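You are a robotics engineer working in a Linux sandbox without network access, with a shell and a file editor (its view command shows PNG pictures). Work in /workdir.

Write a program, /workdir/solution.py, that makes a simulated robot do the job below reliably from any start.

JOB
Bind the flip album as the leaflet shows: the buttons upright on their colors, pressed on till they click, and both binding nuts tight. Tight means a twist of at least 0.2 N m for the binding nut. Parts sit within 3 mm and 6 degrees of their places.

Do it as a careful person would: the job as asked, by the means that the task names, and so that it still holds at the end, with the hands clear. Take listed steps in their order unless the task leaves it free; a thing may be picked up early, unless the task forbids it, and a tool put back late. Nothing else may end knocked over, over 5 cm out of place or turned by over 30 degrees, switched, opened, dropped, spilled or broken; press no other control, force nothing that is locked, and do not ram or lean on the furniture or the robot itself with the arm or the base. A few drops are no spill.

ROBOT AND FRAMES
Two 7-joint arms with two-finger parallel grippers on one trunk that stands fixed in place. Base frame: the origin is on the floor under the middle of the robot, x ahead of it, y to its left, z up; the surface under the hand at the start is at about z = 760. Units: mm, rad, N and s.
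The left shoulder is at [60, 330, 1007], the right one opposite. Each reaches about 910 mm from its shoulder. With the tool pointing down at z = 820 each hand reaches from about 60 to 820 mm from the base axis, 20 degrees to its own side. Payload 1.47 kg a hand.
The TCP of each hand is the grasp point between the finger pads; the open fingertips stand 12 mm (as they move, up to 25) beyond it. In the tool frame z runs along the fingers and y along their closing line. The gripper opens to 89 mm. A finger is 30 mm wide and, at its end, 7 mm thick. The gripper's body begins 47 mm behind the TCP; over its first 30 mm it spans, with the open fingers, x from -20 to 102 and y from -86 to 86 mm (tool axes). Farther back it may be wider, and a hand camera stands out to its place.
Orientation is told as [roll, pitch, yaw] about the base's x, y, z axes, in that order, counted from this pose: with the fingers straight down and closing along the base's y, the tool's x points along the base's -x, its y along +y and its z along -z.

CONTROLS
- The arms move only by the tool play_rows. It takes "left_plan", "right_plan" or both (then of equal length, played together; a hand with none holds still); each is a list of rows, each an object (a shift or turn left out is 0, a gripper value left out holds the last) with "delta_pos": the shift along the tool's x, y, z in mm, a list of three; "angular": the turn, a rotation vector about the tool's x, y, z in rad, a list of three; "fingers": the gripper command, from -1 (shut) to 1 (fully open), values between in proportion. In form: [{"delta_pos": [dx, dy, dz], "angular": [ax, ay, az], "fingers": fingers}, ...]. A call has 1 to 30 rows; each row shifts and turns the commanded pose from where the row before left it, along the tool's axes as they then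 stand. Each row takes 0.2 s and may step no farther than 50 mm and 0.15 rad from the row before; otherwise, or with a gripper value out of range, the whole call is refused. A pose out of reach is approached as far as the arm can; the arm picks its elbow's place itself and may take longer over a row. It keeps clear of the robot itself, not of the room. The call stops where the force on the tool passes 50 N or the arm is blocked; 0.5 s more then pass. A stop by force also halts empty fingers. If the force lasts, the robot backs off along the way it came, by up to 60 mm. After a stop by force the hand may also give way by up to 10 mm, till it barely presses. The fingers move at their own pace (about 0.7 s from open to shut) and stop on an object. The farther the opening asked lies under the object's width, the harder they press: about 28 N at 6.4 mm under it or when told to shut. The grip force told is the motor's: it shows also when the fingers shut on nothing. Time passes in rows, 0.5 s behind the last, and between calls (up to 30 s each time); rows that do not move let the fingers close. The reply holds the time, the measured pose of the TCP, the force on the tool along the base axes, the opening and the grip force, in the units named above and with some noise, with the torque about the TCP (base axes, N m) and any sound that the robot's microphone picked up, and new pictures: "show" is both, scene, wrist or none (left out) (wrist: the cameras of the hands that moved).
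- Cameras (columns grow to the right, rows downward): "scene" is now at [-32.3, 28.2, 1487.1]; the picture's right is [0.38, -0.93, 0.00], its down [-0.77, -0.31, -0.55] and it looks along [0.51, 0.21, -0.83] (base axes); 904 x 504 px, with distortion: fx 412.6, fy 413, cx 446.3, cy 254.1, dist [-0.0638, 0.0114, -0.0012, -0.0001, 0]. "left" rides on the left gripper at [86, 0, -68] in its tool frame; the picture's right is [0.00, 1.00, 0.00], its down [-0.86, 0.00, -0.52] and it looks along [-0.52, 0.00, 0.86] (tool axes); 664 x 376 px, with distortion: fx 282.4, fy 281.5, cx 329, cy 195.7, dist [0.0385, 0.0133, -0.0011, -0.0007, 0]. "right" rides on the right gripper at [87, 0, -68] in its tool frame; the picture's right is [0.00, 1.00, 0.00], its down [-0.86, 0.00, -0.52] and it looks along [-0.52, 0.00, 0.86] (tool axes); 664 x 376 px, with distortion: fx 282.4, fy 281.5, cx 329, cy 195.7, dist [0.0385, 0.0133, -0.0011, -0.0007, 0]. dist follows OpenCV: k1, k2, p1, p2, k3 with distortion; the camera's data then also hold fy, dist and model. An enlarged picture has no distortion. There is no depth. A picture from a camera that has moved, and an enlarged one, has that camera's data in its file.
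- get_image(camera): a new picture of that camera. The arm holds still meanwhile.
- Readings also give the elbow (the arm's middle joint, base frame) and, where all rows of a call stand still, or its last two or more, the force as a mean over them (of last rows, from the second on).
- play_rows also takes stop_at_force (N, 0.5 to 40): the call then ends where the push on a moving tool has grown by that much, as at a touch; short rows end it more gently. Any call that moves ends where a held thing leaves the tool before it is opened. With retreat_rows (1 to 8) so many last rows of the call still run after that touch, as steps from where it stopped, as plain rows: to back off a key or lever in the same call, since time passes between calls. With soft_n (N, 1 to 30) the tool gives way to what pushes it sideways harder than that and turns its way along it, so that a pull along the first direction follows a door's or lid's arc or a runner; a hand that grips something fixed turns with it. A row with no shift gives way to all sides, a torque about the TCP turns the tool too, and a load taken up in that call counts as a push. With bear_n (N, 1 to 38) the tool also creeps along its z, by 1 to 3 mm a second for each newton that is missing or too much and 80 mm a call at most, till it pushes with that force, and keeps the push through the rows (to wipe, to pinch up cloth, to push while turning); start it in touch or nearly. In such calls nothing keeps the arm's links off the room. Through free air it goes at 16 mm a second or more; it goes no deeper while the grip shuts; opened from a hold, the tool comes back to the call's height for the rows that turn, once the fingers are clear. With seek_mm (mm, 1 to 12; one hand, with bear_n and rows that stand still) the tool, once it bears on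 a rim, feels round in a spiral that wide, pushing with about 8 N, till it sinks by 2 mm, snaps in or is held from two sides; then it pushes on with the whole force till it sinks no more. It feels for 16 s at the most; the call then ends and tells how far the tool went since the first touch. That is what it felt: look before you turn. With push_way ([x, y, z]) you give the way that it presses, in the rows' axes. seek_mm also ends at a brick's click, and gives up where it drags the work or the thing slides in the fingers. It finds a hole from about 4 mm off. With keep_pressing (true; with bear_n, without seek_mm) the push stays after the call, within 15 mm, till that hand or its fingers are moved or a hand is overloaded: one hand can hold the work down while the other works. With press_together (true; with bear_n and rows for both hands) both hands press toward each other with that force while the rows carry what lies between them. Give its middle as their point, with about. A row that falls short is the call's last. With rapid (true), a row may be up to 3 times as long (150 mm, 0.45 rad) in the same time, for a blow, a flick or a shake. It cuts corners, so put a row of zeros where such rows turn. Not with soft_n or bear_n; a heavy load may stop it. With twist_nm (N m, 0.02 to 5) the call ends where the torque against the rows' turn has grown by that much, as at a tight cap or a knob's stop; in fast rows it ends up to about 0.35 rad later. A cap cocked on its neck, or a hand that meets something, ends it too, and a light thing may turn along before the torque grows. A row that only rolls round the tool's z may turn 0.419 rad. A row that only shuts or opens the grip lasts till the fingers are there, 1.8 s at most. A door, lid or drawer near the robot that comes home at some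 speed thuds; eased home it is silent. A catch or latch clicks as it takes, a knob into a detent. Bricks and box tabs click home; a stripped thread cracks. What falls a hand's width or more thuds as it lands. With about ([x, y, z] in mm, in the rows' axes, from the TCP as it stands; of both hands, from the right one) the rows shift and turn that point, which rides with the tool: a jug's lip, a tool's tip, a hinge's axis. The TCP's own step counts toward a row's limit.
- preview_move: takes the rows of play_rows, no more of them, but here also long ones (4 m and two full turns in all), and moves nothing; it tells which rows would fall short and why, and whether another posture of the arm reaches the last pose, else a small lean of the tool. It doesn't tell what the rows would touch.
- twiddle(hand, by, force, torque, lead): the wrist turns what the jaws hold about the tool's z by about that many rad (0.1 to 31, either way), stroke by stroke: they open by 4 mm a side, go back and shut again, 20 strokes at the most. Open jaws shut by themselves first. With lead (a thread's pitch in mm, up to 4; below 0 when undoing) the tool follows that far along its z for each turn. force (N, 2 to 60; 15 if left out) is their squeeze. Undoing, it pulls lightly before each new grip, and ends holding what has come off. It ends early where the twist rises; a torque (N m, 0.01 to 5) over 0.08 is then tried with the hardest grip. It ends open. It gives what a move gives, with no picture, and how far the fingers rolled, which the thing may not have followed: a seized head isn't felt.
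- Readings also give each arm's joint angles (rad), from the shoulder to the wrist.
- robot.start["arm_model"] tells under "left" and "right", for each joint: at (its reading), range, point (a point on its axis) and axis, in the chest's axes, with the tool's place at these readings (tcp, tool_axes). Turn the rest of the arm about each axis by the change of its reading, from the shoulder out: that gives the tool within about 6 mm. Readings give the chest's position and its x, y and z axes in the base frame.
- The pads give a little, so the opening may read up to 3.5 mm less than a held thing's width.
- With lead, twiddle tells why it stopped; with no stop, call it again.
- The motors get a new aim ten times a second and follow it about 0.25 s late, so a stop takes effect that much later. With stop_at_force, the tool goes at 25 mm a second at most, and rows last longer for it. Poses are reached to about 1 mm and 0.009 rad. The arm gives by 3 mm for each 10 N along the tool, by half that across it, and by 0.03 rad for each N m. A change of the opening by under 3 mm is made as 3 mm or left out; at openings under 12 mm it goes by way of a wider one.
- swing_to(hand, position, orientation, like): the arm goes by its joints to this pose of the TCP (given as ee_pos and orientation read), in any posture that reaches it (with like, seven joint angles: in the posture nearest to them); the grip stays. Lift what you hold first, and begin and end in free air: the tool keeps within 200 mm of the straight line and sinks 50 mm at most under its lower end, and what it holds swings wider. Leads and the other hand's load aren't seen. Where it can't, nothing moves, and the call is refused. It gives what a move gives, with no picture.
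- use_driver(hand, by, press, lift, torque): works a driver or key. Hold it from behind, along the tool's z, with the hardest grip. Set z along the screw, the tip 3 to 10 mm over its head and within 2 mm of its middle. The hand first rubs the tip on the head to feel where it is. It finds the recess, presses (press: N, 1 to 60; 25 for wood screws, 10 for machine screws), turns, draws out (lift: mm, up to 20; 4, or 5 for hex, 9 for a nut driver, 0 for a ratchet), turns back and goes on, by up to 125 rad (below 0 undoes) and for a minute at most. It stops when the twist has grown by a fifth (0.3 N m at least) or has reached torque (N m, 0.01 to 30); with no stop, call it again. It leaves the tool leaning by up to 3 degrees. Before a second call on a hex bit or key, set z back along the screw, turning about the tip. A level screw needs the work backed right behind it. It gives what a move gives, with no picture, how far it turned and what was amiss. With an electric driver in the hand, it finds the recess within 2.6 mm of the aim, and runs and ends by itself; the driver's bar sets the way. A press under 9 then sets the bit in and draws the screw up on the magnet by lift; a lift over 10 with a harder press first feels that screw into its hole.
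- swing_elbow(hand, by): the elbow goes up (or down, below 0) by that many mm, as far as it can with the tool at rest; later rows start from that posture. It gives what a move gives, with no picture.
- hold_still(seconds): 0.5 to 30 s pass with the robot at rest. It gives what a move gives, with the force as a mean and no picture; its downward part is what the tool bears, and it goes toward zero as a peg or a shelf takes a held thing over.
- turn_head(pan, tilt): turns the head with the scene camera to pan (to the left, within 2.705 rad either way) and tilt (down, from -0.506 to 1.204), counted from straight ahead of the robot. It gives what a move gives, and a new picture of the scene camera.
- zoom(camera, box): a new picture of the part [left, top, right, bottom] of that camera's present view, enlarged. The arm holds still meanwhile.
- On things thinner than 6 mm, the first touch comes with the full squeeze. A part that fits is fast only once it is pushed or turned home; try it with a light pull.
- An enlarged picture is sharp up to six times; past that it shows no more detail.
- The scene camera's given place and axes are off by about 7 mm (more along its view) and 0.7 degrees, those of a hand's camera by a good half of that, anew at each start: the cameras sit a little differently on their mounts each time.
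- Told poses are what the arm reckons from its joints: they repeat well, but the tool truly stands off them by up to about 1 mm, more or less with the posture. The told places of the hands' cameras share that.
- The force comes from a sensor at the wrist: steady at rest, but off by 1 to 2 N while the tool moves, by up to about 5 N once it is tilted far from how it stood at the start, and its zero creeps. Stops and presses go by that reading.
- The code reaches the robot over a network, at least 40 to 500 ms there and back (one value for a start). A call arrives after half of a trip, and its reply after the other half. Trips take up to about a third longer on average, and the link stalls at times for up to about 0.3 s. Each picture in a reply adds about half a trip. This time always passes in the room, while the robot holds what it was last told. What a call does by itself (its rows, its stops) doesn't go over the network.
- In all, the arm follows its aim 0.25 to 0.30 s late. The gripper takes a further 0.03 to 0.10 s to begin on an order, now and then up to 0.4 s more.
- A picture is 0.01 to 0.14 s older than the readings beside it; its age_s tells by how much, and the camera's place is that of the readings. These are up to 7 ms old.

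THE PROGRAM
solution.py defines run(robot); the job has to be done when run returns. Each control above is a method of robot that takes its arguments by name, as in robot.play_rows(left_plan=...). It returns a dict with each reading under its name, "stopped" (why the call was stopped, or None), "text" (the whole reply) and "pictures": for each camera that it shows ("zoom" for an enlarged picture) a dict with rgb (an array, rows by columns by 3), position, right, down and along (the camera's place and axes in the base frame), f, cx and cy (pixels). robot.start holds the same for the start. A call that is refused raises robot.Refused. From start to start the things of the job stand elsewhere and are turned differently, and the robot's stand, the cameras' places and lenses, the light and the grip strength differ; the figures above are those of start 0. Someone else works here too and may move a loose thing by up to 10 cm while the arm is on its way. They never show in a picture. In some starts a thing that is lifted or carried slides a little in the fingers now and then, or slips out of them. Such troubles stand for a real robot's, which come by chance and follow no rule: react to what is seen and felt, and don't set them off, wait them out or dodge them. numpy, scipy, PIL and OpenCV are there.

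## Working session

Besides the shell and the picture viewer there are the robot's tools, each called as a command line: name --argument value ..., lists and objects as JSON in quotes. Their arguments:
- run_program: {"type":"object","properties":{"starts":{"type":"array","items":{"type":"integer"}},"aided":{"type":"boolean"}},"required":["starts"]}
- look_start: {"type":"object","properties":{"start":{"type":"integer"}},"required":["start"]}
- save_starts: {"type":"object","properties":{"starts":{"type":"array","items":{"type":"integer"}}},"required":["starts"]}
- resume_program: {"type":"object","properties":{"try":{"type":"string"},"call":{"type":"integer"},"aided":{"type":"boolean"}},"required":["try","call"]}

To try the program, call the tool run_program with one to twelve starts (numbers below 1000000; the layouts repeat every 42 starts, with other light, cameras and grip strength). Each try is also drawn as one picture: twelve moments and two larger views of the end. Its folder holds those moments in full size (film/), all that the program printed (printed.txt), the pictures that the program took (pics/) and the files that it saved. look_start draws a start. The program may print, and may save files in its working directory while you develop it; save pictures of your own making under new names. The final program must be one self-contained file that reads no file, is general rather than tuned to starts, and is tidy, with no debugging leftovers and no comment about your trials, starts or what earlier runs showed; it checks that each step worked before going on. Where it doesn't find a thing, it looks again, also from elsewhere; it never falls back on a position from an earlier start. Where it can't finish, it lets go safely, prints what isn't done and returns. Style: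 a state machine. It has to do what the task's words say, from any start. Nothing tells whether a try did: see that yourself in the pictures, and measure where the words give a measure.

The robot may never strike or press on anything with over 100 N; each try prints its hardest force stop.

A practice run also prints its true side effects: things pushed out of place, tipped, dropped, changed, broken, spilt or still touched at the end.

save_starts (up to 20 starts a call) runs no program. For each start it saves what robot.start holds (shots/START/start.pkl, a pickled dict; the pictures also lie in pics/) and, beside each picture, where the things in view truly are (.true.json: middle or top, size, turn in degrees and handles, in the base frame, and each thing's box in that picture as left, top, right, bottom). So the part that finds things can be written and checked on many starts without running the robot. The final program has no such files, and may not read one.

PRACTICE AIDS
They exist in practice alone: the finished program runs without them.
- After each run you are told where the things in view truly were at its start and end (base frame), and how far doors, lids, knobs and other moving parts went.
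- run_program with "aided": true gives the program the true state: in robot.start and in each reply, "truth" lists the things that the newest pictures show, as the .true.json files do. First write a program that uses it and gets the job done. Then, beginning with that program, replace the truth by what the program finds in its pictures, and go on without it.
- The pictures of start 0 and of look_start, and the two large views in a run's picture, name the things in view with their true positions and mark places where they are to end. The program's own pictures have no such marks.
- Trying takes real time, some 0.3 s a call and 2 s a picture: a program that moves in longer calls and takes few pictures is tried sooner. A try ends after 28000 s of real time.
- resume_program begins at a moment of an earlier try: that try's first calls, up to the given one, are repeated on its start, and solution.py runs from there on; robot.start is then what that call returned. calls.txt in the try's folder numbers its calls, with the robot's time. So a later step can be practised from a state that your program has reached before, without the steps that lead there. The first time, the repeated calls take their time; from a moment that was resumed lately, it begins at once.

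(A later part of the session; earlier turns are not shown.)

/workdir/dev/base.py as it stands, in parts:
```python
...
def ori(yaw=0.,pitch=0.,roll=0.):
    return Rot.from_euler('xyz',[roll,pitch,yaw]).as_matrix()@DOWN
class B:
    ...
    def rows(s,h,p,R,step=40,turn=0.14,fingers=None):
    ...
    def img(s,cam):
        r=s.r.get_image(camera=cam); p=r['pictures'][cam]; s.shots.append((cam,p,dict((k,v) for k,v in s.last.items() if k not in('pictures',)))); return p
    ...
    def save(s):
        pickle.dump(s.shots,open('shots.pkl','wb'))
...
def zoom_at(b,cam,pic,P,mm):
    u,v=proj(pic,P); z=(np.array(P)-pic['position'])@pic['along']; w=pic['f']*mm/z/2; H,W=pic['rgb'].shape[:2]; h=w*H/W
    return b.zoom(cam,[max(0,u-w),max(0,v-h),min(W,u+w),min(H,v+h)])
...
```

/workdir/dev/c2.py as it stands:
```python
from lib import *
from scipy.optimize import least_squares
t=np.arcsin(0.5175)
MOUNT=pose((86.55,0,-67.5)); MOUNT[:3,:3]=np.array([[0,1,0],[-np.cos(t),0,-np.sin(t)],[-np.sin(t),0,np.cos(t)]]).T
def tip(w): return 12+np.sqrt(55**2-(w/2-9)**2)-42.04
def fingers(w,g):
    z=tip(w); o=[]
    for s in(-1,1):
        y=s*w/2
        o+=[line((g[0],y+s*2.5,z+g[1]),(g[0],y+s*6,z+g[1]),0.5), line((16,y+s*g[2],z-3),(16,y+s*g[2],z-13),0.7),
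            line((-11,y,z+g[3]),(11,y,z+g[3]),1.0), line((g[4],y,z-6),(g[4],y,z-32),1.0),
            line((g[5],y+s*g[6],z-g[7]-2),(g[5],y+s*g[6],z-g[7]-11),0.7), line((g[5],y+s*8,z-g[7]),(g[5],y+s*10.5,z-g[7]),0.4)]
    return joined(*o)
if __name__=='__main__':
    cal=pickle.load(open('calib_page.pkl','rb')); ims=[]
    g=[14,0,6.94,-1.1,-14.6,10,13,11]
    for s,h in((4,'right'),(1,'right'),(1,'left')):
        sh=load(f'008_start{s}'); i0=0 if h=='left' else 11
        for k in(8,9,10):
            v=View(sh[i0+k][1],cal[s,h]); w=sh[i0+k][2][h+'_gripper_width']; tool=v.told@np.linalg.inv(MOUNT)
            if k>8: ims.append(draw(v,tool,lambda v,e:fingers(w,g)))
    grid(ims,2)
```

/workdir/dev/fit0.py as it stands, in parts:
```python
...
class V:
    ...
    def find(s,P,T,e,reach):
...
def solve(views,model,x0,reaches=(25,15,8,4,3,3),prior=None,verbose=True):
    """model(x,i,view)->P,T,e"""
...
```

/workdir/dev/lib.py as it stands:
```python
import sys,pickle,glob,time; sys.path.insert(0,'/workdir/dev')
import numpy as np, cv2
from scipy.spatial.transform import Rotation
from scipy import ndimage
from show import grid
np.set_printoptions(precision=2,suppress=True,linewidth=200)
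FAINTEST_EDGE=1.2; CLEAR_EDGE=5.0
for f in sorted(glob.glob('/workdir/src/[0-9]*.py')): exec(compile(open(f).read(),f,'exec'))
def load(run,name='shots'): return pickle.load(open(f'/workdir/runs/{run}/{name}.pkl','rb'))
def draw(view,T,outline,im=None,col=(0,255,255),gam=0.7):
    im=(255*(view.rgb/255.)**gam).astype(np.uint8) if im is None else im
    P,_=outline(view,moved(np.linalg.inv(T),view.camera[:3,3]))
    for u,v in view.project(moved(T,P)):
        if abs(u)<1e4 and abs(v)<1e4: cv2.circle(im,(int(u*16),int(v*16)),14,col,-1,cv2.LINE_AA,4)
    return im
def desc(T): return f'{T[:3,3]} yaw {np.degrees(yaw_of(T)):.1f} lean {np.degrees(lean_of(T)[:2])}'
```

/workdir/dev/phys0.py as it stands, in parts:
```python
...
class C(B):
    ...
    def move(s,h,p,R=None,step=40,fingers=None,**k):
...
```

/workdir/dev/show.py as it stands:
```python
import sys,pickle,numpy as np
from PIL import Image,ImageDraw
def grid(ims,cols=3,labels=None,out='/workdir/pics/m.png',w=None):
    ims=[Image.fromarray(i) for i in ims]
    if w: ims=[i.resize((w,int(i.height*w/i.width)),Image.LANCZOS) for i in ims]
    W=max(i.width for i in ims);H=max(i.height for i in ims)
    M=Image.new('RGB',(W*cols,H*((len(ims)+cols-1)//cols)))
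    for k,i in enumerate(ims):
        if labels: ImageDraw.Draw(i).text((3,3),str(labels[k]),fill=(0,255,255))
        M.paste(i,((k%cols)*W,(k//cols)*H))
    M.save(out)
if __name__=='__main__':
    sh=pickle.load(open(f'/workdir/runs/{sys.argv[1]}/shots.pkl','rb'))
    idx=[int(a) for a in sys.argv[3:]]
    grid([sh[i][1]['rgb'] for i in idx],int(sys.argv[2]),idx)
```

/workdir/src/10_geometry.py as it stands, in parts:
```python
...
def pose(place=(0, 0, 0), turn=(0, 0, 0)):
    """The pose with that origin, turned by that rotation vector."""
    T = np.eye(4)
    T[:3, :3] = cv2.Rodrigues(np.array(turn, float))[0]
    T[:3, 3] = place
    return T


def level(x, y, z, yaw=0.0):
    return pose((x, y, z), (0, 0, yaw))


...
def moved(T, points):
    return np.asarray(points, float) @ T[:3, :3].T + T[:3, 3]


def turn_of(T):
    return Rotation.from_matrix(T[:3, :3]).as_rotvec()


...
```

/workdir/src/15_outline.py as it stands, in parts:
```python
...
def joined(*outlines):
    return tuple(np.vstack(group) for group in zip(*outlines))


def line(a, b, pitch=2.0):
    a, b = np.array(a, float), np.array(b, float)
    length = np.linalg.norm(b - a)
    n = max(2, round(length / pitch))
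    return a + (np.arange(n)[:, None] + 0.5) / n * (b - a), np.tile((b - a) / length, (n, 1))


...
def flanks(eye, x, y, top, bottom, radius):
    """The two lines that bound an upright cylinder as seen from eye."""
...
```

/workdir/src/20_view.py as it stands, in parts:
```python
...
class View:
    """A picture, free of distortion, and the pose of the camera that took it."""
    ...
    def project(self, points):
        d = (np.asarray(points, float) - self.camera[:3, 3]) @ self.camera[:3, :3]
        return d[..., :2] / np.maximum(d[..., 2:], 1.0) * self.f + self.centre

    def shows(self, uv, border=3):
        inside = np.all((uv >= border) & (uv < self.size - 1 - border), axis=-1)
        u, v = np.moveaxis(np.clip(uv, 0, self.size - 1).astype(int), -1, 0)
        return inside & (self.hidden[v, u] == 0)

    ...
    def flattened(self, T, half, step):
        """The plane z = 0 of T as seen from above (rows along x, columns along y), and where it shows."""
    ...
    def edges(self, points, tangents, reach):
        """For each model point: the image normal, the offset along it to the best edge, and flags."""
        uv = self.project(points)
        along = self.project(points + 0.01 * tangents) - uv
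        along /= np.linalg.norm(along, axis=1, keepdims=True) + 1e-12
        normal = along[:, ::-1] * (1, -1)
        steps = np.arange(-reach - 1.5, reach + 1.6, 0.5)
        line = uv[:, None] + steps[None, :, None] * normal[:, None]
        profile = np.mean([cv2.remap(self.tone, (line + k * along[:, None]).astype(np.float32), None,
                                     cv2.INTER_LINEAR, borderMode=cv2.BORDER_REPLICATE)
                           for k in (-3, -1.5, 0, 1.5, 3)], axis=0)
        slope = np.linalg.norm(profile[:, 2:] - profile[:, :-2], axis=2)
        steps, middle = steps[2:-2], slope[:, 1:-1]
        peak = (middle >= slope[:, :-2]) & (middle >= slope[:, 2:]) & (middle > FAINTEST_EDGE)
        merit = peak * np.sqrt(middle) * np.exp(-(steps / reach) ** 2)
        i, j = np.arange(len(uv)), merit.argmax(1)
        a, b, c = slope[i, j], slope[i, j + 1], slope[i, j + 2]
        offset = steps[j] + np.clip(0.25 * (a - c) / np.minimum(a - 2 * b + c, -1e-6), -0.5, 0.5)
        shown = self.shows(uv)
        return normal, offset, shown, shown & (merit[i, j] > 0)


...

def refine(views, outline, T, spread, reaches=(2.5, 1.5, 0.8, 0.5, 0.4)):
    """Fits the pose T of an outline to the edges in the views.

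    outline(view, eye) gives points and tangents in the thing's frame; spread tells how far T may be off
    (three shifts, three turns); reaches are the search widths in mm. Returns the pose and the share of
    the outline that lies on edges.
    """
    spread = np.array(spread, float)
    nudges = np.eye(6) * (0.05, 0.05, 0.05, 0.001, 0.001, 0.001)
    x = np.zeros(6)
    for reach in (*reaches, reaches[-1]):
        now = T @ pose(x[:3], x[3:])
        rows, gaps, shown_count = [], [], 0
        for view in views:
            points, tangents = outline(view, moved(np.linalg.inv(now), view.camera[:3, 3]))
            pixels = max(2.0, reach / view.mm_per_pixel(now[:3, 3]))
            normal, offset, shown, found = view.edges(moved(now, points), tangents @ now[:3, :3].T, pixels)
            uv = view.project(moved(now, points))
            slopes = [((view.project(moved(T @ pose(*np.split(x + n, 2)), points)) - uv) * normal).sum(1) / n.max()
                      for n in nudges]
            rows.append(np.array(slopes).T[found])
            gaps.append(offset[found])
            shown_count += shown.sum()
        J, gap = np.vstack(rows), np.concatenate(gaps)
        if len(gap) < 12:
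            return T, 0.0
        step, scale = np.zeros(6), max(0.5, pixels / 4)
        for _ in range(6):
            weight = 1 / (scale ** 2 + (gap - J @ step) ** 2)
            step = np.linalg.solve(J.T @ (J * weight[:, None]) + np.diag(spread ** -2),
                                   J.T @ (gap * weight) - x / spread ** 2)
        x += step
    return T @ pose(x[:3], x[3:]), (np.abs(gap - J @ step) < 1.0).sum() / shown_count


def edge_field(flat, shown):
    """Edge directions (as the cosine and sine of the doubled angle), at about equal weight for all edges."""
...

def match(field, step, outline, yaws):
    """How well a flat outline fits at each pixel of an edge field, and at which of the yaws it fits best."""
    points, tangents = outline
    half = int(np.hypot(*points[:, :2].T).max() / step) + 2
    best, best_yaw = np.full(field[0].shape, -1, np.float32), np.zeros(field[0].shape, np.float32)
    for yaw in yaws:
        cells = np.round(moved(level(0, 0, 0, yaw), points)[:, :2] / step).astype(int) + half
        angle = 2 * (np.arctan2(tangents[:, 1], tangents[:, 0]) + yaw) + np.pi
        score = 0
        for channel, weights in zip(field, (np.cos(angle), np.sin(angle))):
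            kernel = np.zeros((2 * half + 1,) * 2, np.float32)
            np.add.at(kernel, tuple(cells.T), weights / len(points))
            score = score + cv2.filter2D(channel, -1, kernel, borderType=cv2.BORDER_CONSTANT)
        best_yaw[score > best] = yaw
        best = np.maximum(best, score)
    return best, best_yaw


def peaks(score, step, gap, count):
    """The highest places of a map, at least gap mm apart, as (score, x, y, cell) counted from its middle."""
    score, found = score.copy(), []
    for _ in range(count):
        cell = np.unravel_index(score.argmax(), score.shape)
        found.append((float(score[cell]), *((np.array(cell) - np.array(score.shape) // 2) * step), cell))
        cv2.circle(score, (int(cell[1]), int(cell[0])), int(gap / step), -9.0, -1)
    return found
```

View /workdir/pics/m.png

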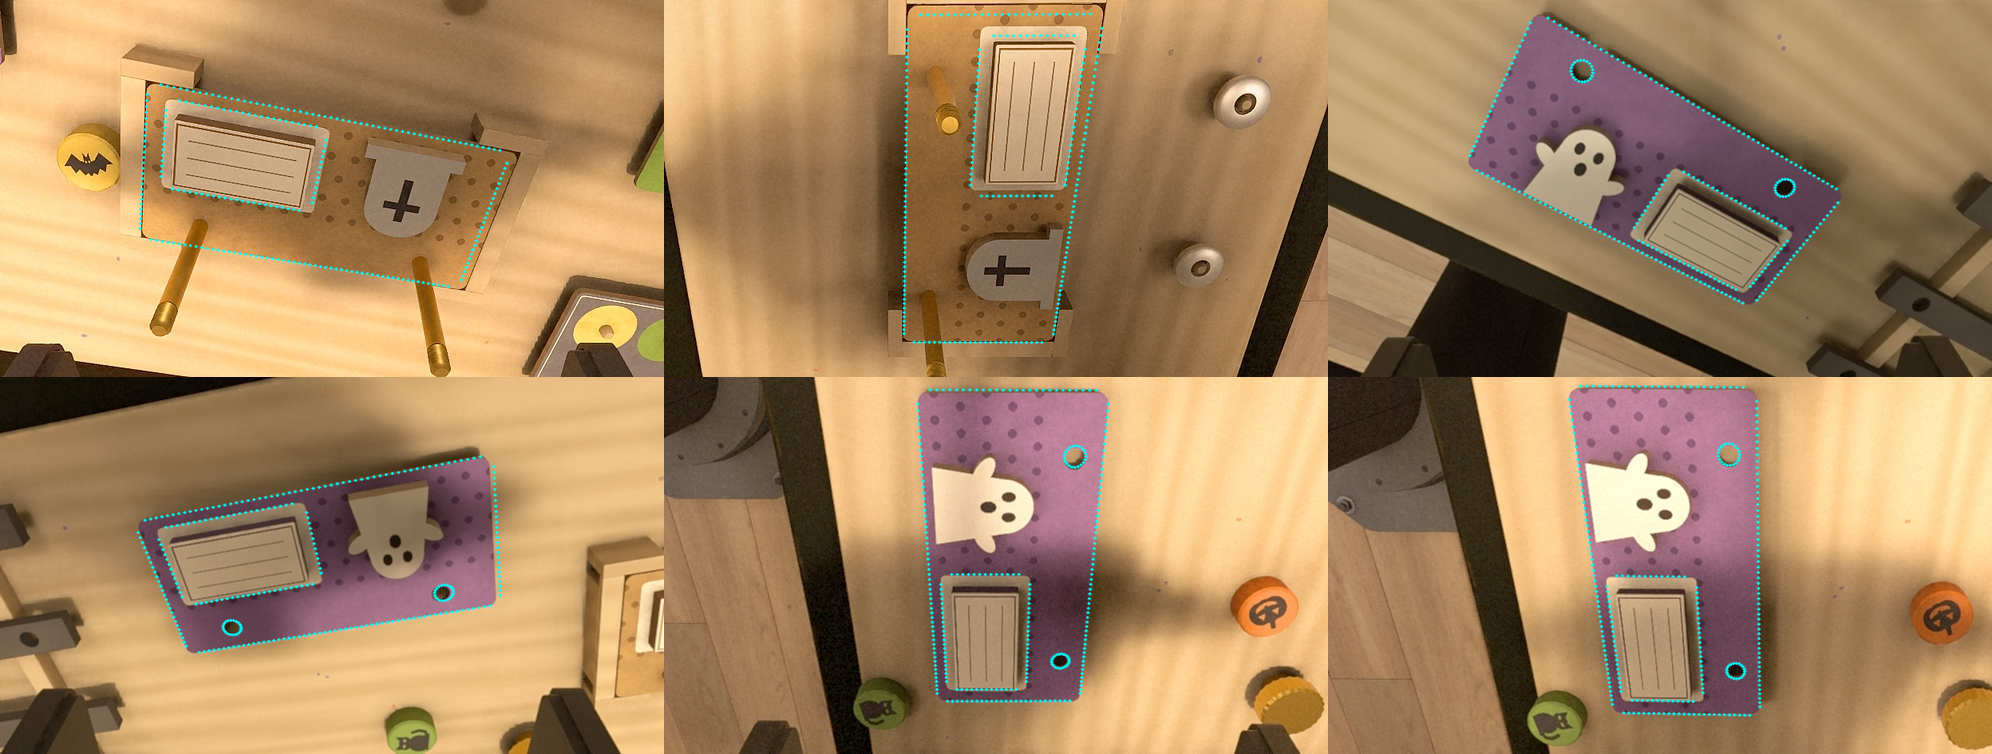

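```bash
cd /workdir/dev; cat >> lib.py <<'EOF'
_t=np.arcsin(0.5175)
MOUNT0=pose((86.55,0,-67.5)); MOUNT0[:3,:3]=np.array([[0,1,0],[-np.cos(_t),0,-np.sin(_t)],[-np.sin(_t),0,np.cos(_t)]]).T
def gridded(v,T,half,res,step=10,gam=0.7):
    im=(255*(v.flattened(T,half,res)[0]/255.)**gam).astype(np.uint8)[::-1,::-1].copy(); ov=im.copy(); H,W=im.shape[:2]
    for x in range(-int(half[0]//step)*step,int(half[0])+1,step):
        r=int(round(H//2-x/res)); cv2.line(ov,(0,r),(W,r),(0,255,255),1); cv2.putText(im,str(x),(0,r),0,0.4,(255,255,255))
    for y in range(-int(half[1]//step)*step,int(half[1])+1,step):
        r=int(round(W//2-y/res)); cv2.line(ov,(r,0),(r,H),(0,255,255),1); cv2.putText(im,str(y),(r,12),0,0.4,(255,255,255))
    return cv2.addWeighted(im,0.75,ov,0.25,0)
def C0():
    e=np.load('/workdir/dev/e0.npy'); M=MOUNT0.copy(); M[:3,3]=np.array([86.6,0,-67])+e[:3]+[0,0,1.25]; M[:3,:3]=cv2.Rodrigues(e[3:6])[0]@M[:3,:3]
    N=MOUNT0.copy(); N[:3,3]=[86.6,0,-67]
    return np.linalg.inv(N)@M
EOF
cat > c5.py <<'EOF'
from lib import *
from scipy.optimize import least_squares
sh=load('006_start0'); C=C0()
PAGE=joined(box(0,0,0,29,60),box(-9,-28,0,16,26),arc(20,40,0,3.42),arc(20,-40,0,3.42))
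vs=[View(sh[i][1],C) for i in(1,3,5,7,9,11)]
T,q=refine(vs,lambda v,e:PAGE,level(423,345,776.8),(2,2,2,.01,.01,.01),(1.5,1,.6,.4)); print(q,desc(T))
for v in vs: print(desc(refine([v],lambda v,e:PAGE,T,(2,2,2,.01,.01,.01),(1,.6,.4))[0]))
ims=[gridded(vs[i],T@level(-9,-28,6),(20,30),0.09,2) for i in(0,2,3)]
vs=[View(sh[i][1],C) for i in(13,15,17,19,21)]
ims+=[gridded(vs[i],level(495,220,833.9),(9,9),0.05,1) for i in (0,1,2)]
grid(ims,3)
EOF
python3 c5.py
```

```text
0.9910141206675225 [422.79 345.08 776.74] yaw -0.0 lean [-0.05 -0.11]
[422.73 345.1  776.8 ] yaw -0.1 lean [-0.1  -0.15]
[422.77 345.07 776.75] yaw -0.0 lean [-0.04 -0.1 ]
[422.75 345.12 776.97] yaw -0.1 lean [-0.2  -0.17]
[422.78 345.12 776.91] yaw -0.1 lean [-0.13  0.  ]
[422.87 345.14 776.74] yaw 0.0 lean [-0.15 -0.1 ]
[422.8  345.   776.73] yaw -0.0 lean [-0.1  0.1]
```

View /workdir/pics/m.png

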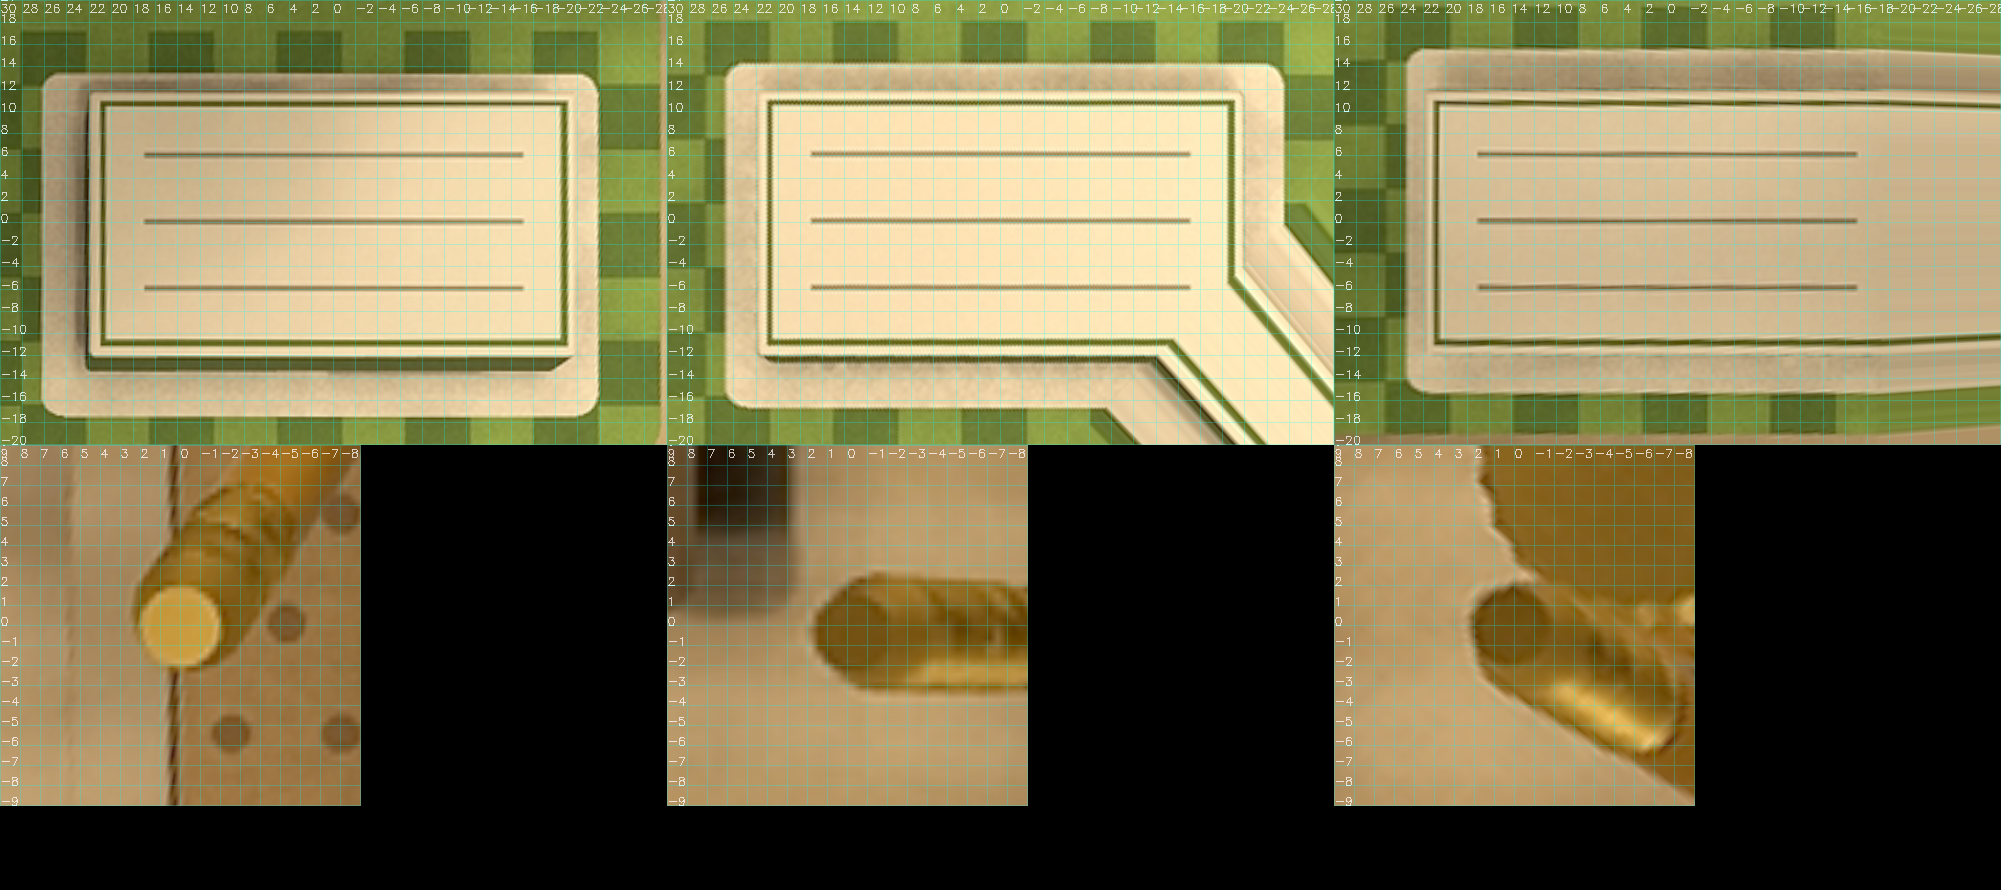

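```bash
cd /workdir; python3 - <<'EOF'
s=open('src/20_view.py').read()
s=s.replace('''        shown = self.shows(uv)
        return normal, offset, shown, shown & (merit[i, j] > 0)
''','''        shown = self.shows(uv)
        return normal, offset, shown, (shown & (merit[i, j] > 0)) * b * b / (b * b + FAIR_EDGE ** 2)
''').replace('''the image normal, the offset along it to the best edge, and flags."""''','''the image normal, the offset along it to the best edge, whether the
        point is in sight, and how clear that edge is (0 to 1)."""''')
s=s.replace('''        rows, gaps, shown_count = [], [], 0
''','''        rows, gaps, clears, shown_count = [], [], [], 0
''').replace("normal, offset, shown, found = view","normal, offset, shown, clear = view").replace('''            rows.append(np.array(slopes).T[found])
            gaps.append(offset[found])
''','''            rows.append(np.array(slopes).T)
            gaps.append(offset)
            clears.append(clear)
''').replace('''        J, gap = np.vstack(rows), np.concatenate(gaps)
        if len(gap) < 12:''','''        J, gap, clear = np.vstack(rows), np.concatenate(gaps), np.concatenate(clears)
        if clear.sum() < 8:''').replace("weight = 1 / (scale ** 2","weight = clear / (scale ** 2").replace("(np.abs(gap - J @ step) < 1.0).sum() / shown_count","clear[np.abs(gap - J @ step) < 1.0].sum() / shown_count").replace("reaches=(2.5, 1.5, 0.8, 0.5, 0.4)","reaches=(1.2, 0.8, 0.5, 0.4)")
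a=s.index('def match('); b=s.index('def peaks(')
s=s[:a]+'''def match(field, step, outline, yaws, eye):
    """How well an outline, as it looks from eye, fits at each cell of an edge field, and at which yaw best."""
    best, best_yaw = np.full(field[0].shape, -1, np.float32), np.zeros(field[0].shape, np.float32)
    for yaw in yaws:
        spun = level(0, 0, 0, yaw)
        points, tangents = (a @ spun[:3, :3].T for a in outline(eye @ spun[:3, :3]))
        flat, ahead = ((eye + (p - eye) * eye[2] / (eye[2] - p[:, 2:]))[:, :2]
                       for p in (points, points + 0.01 * tangents))
        angle = 2 * np.arctan2(*(ahead - flat).T[::-1]) + np.pi
        cells = np.round(flat / step).astype(int)
        half = np.abs(cells).max(0)
        score = 0
        for channel, weights in zip(field, (np.cos(angle), np.sin(angle))):
            kernel = np.zeros(2 * half + 1, np.float32)
            np.add.at(kernel, tuple((cells + half).T), weights / len(points))
            score = score + cv2.filter2D(channel, -1, kernel, borderType=cv2.BORDER_CONSTANT)
        best_yaw[score > best] = yaw
        best = np.maximum(best, score)
    return best, best_yaw


'''+s[b:]+'''def locate(view, outline, guesses, within, yaws, spread, step=0.6, tries=3):
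    """Searches round each guessed pose, in its plane, and fits the best finds. Returns pose and score."""
    finds = []
    for guess in guesses:
        eye = moved(np.linalg.inv(guess), view.camera[:3, 3])
        extent = np.max([np.abs(moved(level(0, 0, 0, yaw), outline(eye)[0])) for yaw in yaws], axis=(0, 1))
        field = edge_field(*view.flattened(guess, extent[:2] + extent[2] + within + 2, step))
        score, yaw = match(field, step, outline, yaws, eye)
        near = tuple(slice(n // 2 - int(within / step), n // 2 + int(within / step) + 1) for n in score.shape)
        finds += [(value, guess @ level(x, y, 0, yaw[near][cell]))
                  for value, x, y, cell in peaks(score[near], step, 2.5, 2)]
    finds.sort(key=lambda find: -find[0])
    return max((refine([view], lambda _, eye: outline(eye), T, spread) for _, T in finds[:tries]),
               key=lambda fit: fit[1])


'''
open('src/20_view.py','w').write(s)
EOF
cd dev; sed -i 's/^FAINTEST_EDGE=1.2; /FAINTEST_EDGE=0.8; FAIR_EDGE=3.0; /' lib.py
cat > c3.py <<'EOF'
from c2 import *
LAB=joined(line((-21+1.5,-48,6),(-21+1.5,-8,6)),line((3-1.5,-48,6),(3-1.5,-8,6)),line((-19,-50+1.5,6),(1,-50+1.5,6)),line((-19,-6-1.5,6),(1,-6-1.5,6)))
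PAGE=joined(box(0,0,0,29,60),box(-9,-28,0,16,26),arc(20,40,0,3.42),arc(20,-40,0,3.42),LAB)
def BACK(eye): return joined(box(0,0,0,29,60),box(-9,-28,0,16,26),LAB,*[o for y in(-40,40) for o in (arc(20,y,53.1,2,pitch=.6),flanks(eye,20,y,30,10,3))])
D=[]; g=np.array([14,0,6.94,-1.1,-14.6,14,11.4,10.,0,0])
def fp(v,g):
    P,T=fingers(v.w,g); P=P.copy(); P[:,2]+=g[8]*((v.w-20)/69)**2; P[:,1]+=np.sign(P[:,1])*g[9]; return P,T
def fcal(fv,g):
    tool=fv[0].told@np.linalg.inv(MOUNT)
    for v in fv: v.camera=v.told
    T,q=refine(fv,lambda v,e:fp(v,g),tool,(4,4,4,.005,.005,.005),(8,7,6,4,2.5,1.5,.8,.5))
    return np.linalg.inv(fv[0].told)@tool@np.linalg.inv(T)@fv[0].told,q
for s in (1,2,4,6):
    sh=load(f'008_start{s}'); off=load(f'008_start{s}','off')
    for h,i0,G in(('left',0,[475,180,780.8]),('right',11,[423,15,776.8])):
        G=np.array(G)+off; out=(lambda e:PAGE) if h=='right' else BACK; Ts=[];qs=[]
        fv=[View(sh[i0+k][1]) for k in(8,9,10)]
        for k,v in zip((8,9,10),fv): v.w=sh[i0+k][2][h+'_gripper_width']
        C,q=fcal(fv,g)
        vs=[View(sh[i0+k][1],C) for k in(1,3,5,7)]
        for v in vs:
            T,q2=locate(v,out,[level(*G+[0,0,dz]) for dz in(-2,0,2)],8,np.radians([-1,0,1]),(2,2,2,.01,.01,.02)); Ts.append(T); qs.append(q2)
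        print(s,h,round(q,2),np.array(qs),*[T[:3,3]-G for T in Ts])
        D.append(dict(G=G,vs=vs,Ts=[np.linalg.inv(v.camera)@T for v,T in zip(vs,Ts)],fv=fv,x=np.r_[C[:3,3],turn_of(C),G[:2],0],n=(s,h)))
for reach in(8,4,3,2):
    for d in D:
        d['obs']=[]
        for v in d['fv']:
            v.camera=v.told@pose(d['x'][:3],d['x'][3:6]); tool=v.told@np.linalg.inv(MOUNT); P,T=fp(v,g)
            n,o,sh,f=v.edges(moved(tool,P),T@tool[:3,:3].T,reach); d['obs'].append((v.project(moved(tool,P))+o[:,None]*n,n,f))
    def r(X,parts=False):
        g=X[:10]; o=[];of=[]
        for i,d in enumerate(D):
            x=X[10+9*i:19+9*i]; C=pose(x[:3],x[3:6]); W=level(x[6],x[7],d['G'][2],x[8])
            for v,T in zip(d['vs'],d['Ts']):
                E=np.linalg.inv(W)@v.told@C@T; o+=[E[:3,3]*(8,8,3),turn_of(E)*(300,300,500)]
            for v,(q,n,f) in zip(d['fv'],d['obs']):
                v.camera=v.told@C; of.append(((v.project(moved(v.told@np.linalg.inv(MOUNT),fp(v,g)[0]))-q)*n).sum(1)*f)
        if parts: return np.concatenate(o),np.concatenate(of)
        return np.concatenate(o+of+[[(g[0]-14)*3]])
    X=np.concatenate([g]+[d['x'] for d in D])
    for it in range(3):
        r0=r(X); J=np.array([(r(X+e*1e-5)-r0)/1e-5 for e in np.eye(len(X))]).T; dx=0*X; nb=len(r(X,True)[0])
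        for k in range(10):
            w=1/(1+((r0+J@dx)/0.5)**2); w[:nb]=1/(1+((r0+J@dx)[:nb]/3)**2); dx=-np.linalg.solve(J.T@(J*w[:,None])+1e-6*np.eye(len(X)),J.T@(r0*w))
        X=X+dx
    g=X[:10]
    for i,d in enumerate(D): d['x']=X[10+9*i:19+9*i]
    a,b=r(X,True); print(g,np.median(abs(a)),np.median(abs(b)))
for d in D:
    C,q=fcal(d['fv'],g); Cj=pose(d['x'][:3],d['x'][3:6])
    print(d['n'],'joint',d['x'][:3],d['x'][3:6]*1000,'fingers',round(q,2),C[:3,3],turn_of(C)*1000)
    print('    f ',*[(v.told@C@T)[:3,3]-d['G'] for v,T in zip(d['vs'],d['Ts'])])
    print('    j ',*[(v.told@Cj@T)[:3,3]-d['G'] for v,T in zip(d['vs'],d['Ts'])])
pickle.dump({d['n']:pose(d['x'][:3],d['x'][3:6]) for d in D},open('calib_joint.pkl','wb'))
EOF
time python3 c3.py
```

```text
1 left 0.78 [0.81 0.84 0.85 0.81] [ 0.52  0.63 -0.18] [0.19 1.06 0.46] [0.26 0.99 1.01] [-0.1   0.83  0.07]
1 right 0.76 [0.95 0.91 0.95 0.85] [0.27 0.01 0.21] [-0.1  -0.05  0.22] [0.37 0.01 0.44] [-1.4   0.99 -0.2 ]
2 left 0.77 [0.81 0.81 0.85 0.71] [ 0.13 -0.51  0.52] [ 0.19 -0.55  0.56] [-0.01 -0.8   0.94] [ 0.28 -0.93  0.38]
2 right 0.76 [0.92 0.93 0.93 0.93] [ 0.42 -0.07  0.86] [ 0.63 -0.05  0.69] [ 0.63 -0.07  0.68] [ 0.64 -0.07  0.68]
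4 left 0.65 [0.79 0.79 0.8  0.74] [ 0.33 -0.52 -0.52] [ 0.15  1.04 -0.35] [0.54 0.96 0.17] [-0.72  0.53 -0.37]
4 right 0.77 [0.97 0.95 0.97 0.98] [ 0.53 -0.2   0.44] [-0.18 -0.79  0.28] [ 0.23 -1.04  0.32] [-0.18 -0.42  0.16]
6 left 0.78 [0.91 0.83 0.88 0.79] [ 0.69  0.04 -0.54] [-0.05  0.32 -0.2 ] [ 0.11  0.58 -0.32] [-0.17  0.22 -0.34]
6 right 0.75 [0.96 0.92 0.95 0.84] [ 0.14 -0.03  1.11] [-0.    0.19  1.16] [ 0.02 -0.02  1.34] [-0.49  0.57  1.05]
[ 14.5   -0.2    6.85  -0.5  -14.88   7.88  13.78   3.39  -0.21   0.06] 0.5218912626412049 0.18410360920695723
[ 14.53  -0.23   6.85  -0.51 -14.87   7.61  13.89   3.15  -0.19   0.06] 0.5191280611221119 0.1651174461336325
[ 14.57  -0.29   6.85  -0.51 -14.87   7.63  13.89   3.17  -0.2    0.06] 0.5137944899226905 0.16097369011484314
[ 14.6   -0.33   6.85  -0.53 -14.86   7.66  13.87   3.19  -0.18   0.06] 0.5144610961625882 0.1532137795225495
(1, 'left') joint [-1.35  3.92  0.08] [-5.06 -1.15  1.96] fingers 0.83 [-1.28  3.97  0.05] [-4.53 -1.73  1.96]
    f  [ 0.1   0.53 -0.57] [0.21 0.63 0.11] [0.28 0.37 0.66] [ 0.3   0.61 -0.28]
    j  [ 0.16  0.59 -0.57] [0.16 0.69 0.11] [0.21 0.44 0.67] [ 0.21  0.6  -0.28]
(1, 'right') joint [-0.83  2.72 -1.84] [0.14 2.79 2.95] fingers 0.8 [-0.59  2.72 -1.83] [0.2  0.88 3.09]
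    f  [-0.05  0.07 -0.18] [-0.1   0.26 -0.14] [0.36 0.47 0.08] [-1.12  1.17 -0.56]
    j  [-0.01  0.2  -0.16] [ 0.02  0.25 -0.12] [0.56 0.41 0.04] [-1.06  1.04 -0.55]
(2, 'left') joint [-2.09 -0.59 -2.61] [-4.41 -3.41 -0.27] fingers 0.84 [-2.23 -0.14 -2.78] [-0.2  -2.22 -0.54]
    f  [-0.26 -0.63  0.11] [ 0.23 -0.96  0.2 ] [ 0.03 -1.39  0.57] [ 0.66 -1.12  0.02]
    j  [ 0.19 -0.63  0.14] [ 0.31 -0.51  0.18] [ 0.16 -0.73  0.52] [ 0.31 -0.81  0.01]
(2, 'right') joint [ 2.48  1.36 -6.42] [4.05 3.84 0.19] fingers 0.82 [ 2.37  1.44 -6.49] [4.6  4.65 0.13]
    f  [0.07 0.12 0.52] [0.29 0.15 0.36] [0.29 0.13 0.35] [0.3  0.13 0.35]
    j  [0.13 0.04 0.47] [0.35 0.07 0.3 ] [0.35 0.05 0.3 ] [0.35 0.05 0.3 ]
(4, 'left') joint [-0.77 -1.3  -6.15] [1.49 0.62 0.12] fingers 0.74 [-0.75 -1.92 -5.56] [-4.57 -3.11 -4.55]
    f  [ 0.39 -0.57 -0.95] [ 0.21  1.1  -0.78] [ 0.62  1.03 -0.28] [-0.73  0.61 -0.8 ]
    j  [-0.61  0.02 -0.75] [-0.59  0.25 -0.51] [-0.42 -0.    0.21] [-0.4  -0.56 -0.52]
(4, 'right') joint [-3.19  4.34 -2.71] [ 2.58 -1.66 -4.76] fingers 0.82 [-3.2   4.01 -2.62] [-0.33 -1.67 -4.75]
    f  [ 0.32 -0.19  0.1 ] [-0.22 -0.57 -0.05] [ 0.17 -0.72  0.01] [-0.01 -0.27 -0.16]
    j  [ 0.04 -0.13  0.07] [-0.21 -0.29 -0.05] [ 0.18 -0.3   0.01] [ 0.25 -0.12 -0.16]
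(6, 'left') joint [ 3.74 -2.93  3.49] [5.54 0.16 1.42] fingers 0.83 [ 3.68 -3.    3.55] [4.99 0.72 1.34]
    f  [ 0.28  0.03 -0.93] [-0.11 -0.09 -0.55] [ 0.02 -0.05 -0.64] [ 0.16 -0.05 -0.68]
    j  [ 0.23 -0.03 -0.9 ] [-0.07 -0.15 -0.52] [ 0.08 -0.12 -0.62] [ 0.24 -0.05 -0.65]
(6, 'right') joint [-3.75 -1.46 -6.17] [ 3.37 -3.23 -6.04] fingers 0.78 [-3.42 -1.45 -6.31] [ 3.6  -6.02 -5.22]
    f  [-0.26  0.03  0.72] [-0.03  0.59  0.81] [-0.02  0.61  1.  ] [-0.13  0.81  0.7 ]
    j  [-0.12  0.24  0.62] [0.18 0.49 0.71] [0.28 0.41 0.82] [-0.11  0.57  0.59]
real	0m13.184s
user	0m14.398s
sys	0m0.370s
```

```bash
cd /workdir; cat > dev/phys6.py <<'EOF'
def run(robot):
    b=C(robot); B.say=lambda *a:None
    b.move('left',[450,60,1000],ori(0),fingers=24/44.5-1)
    G=np.array([450,60,1010.])
    b.move('right',[400,-330,1060],ori(-1.57))
    for yl in (1.571,0.0):
        b.move('left',[450,60,1000],ori(yl))
        # right camera looks along +y at the left hand
        R=ori(-1.571)@Rot.from_rotvec([0,1.75,0]).as_matrix()
        b.move('right',[450,-170,940],R)
        p=b.img('right'); print(p['position'],p['along'],b.last['left_ee_pos'],b.last['text'][-300:])
        zoom_at(b,'right',p,G,260)
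    b.save()
EOF
cat dev/base.py dev/phys0.py dev/phys6.py > solution.py; python3 dev/show.py 007_start0 2 5 6
```

```text
(no output)
```

View /workdir/pics/m.png

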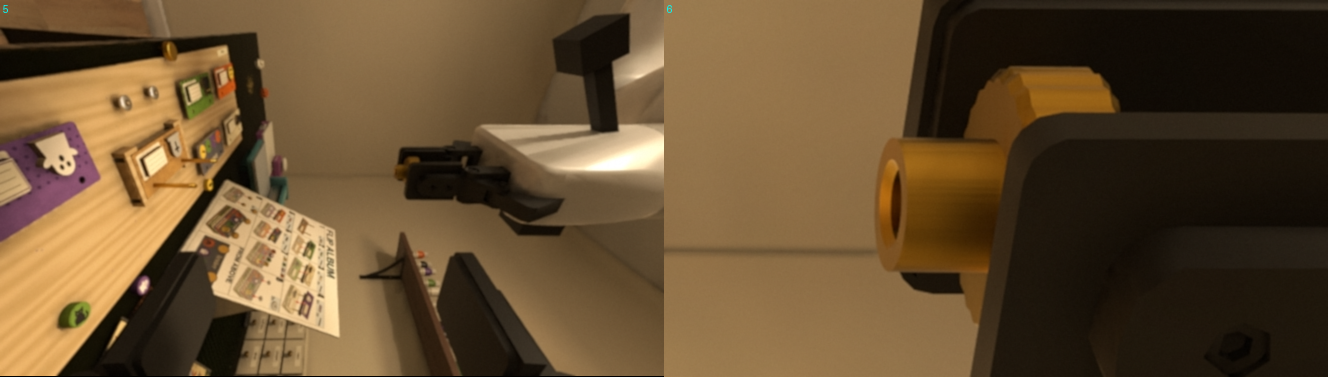

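run_program --starts '[0]' --aided true

```text
start 0: the program ran to its end; ended at 17 s after 10 calls; force stops 0; side effects: none; picture: runs/014_start0/film.png
truly, at the start (base frame, mm): spacer strip middle [387.0, -140.0, 778.0], turned -90.0 degrees; green album page middle [423.0, 345.0, 779.0], turned -90.0 degrees; spacer strip middle [431.0, -140.0, 778.0], turned -90.0 degrees; cream album page middle [527.0, 500.0, 779.0], turned -90.0 degrees; spacer strip middle [475.0, -140.0, 778.0], turned -90.0 degrees; purple album page middle [423.0, 15.0, 779.0], turned -90.0 degrees; spacer strip middle [519.0, -140.0, 778.0], turned -90.0 degrees; orange album page middle [423.0, 500.0, 779.0], turned -90.0 degrees; spacer strip middle [563.0, -140.0, 778.0], turned -90.0 degrees; album front cover middle [527.0, 345.0, 778.0], turned -90.0 degrees; washer middle [395.0, 210.0, 776.0], turned -90.0 degrees; washer middle [395.0, 150.0, 776.0], turned -90.0 degrees; pumpkin button middle [354.0, 18.0, 769.0], turned -111.0 degrees; ghost button middle [606.0, 75.0, 765.0], turned 5.0 degrees; cat button middle [552.0, -6.0, 771.0], turned 70.0 degrees; bat button middle [584.0, 306.0, 771.0], turned 86.0 degrees
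truly, at the end (base frame, mm): spacer strip middle [387.0, -140.0, 778.0], turned -90.0 degrees; green album page middle [423.0, 345.0, 779.0], turned -90.0 degrees; spacer strip middle [431.0, -140.0, 778.0], turned -90.0 degrees; cream album page middle [527.0, 500.0, 779.0], turned -90.0 degrees; spacer strip middle [475.0, -140.0, 778.0], turned -90.0 degrees; purple album page middle [423.0, 15.0, 779.0], turned -90.0 degrees; spacer strip middle [519.0, -140.0, 778.0], turned -90.0 degrees; orange album page middle [423.0, 500.0, 779.0], turned -90.0 degrees; spacer strip middle [563.0, -140.0, 778.0], turned -90.0 degrees; album front cover middle [527.0, 345.0, 778.0], turned -90.0 degrees; washer middle [395.0, 210.0, 776.0], turned -90.0 degrees; washer middle [395.0, 150.0, 776.0], turned -90.0 degrees; pumpkin button middle [354.0, 18.0, 769.0], turned -111.0 degrees; ghost button middle [606.0, 75.0, 765.0], turned 5.0 degrees; cat button middle [552.0, -6.0, 771.0], turned 70.0 degrees; bat button middle [584.0, 306.0, 771.0], turned 86.0 degrees
[ 450.2 -251.8 1013.8] [ 0.0011  0.9337 -0.3583] [450.3, 60.1, 1000.0] t angles: [1.801, -0.899, -2.002, 2.368, 0.974, 1.176, -2.525]
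right_elbow: [162.0, -554.9, 1172.0]
right joints allow a turn about the tool's z of: [5.76, -1.571]
chest position: [0.2, 0.1, 1007.0]
chest axes: [[1.0, 0.0001, 0.0], [-0.0001, 1.0, 0.0], [0.0, 0.0, 1.0]]
head pan, tilt: [0.386, 0.984]
[ 450.1 -251.8 1014.1] [ 0.0016  0.9331 -0.3596] [449.8, 60.1, 1000.2] ght_joint angles: [1.798, -0.894, -1.998, 2.37, 0.976, 1.175, -2.524]
right_elbow: [161.0, -554.8, 1174.0]
right joints allow a turn about the tool's z of: [5.76, -1.571]
chest position: [0.1, 0.1, 1007.0]
chest axes: [[1.0, 0.0, 0.0], [0.0, 1.0, 0.0], [0.0, 0.0, 1.0]]
head pan, tilt: [0.386, 0.984]
```

```bash
cd /workdir/dev; cat > c6.py <<'EOF'
from lib import *
sh=load('014_start0'); ims=[]
for i in(1,3):
    v=View(sh[i][1]); l=sh[i][2]; tool=pose(l['left_ee_pos']); tool[:3,:3]=Rotation.from_euler('xyz',l['left_orientation']).as_matrix()@np.diag([-1,1,-1.])
    T=pose(tool[:3,3]+[0,0,-25]); T[:3,:3]=np.array([[0,0,1],[1,0,0],[0,1,0]]).T
    ims.append(gridded(v,T@pose((50,0,0)),(70,105),0.25,10,0.5))
grid(ims,2)
EOF
python3 c6.py
```

```text
(no output)
```

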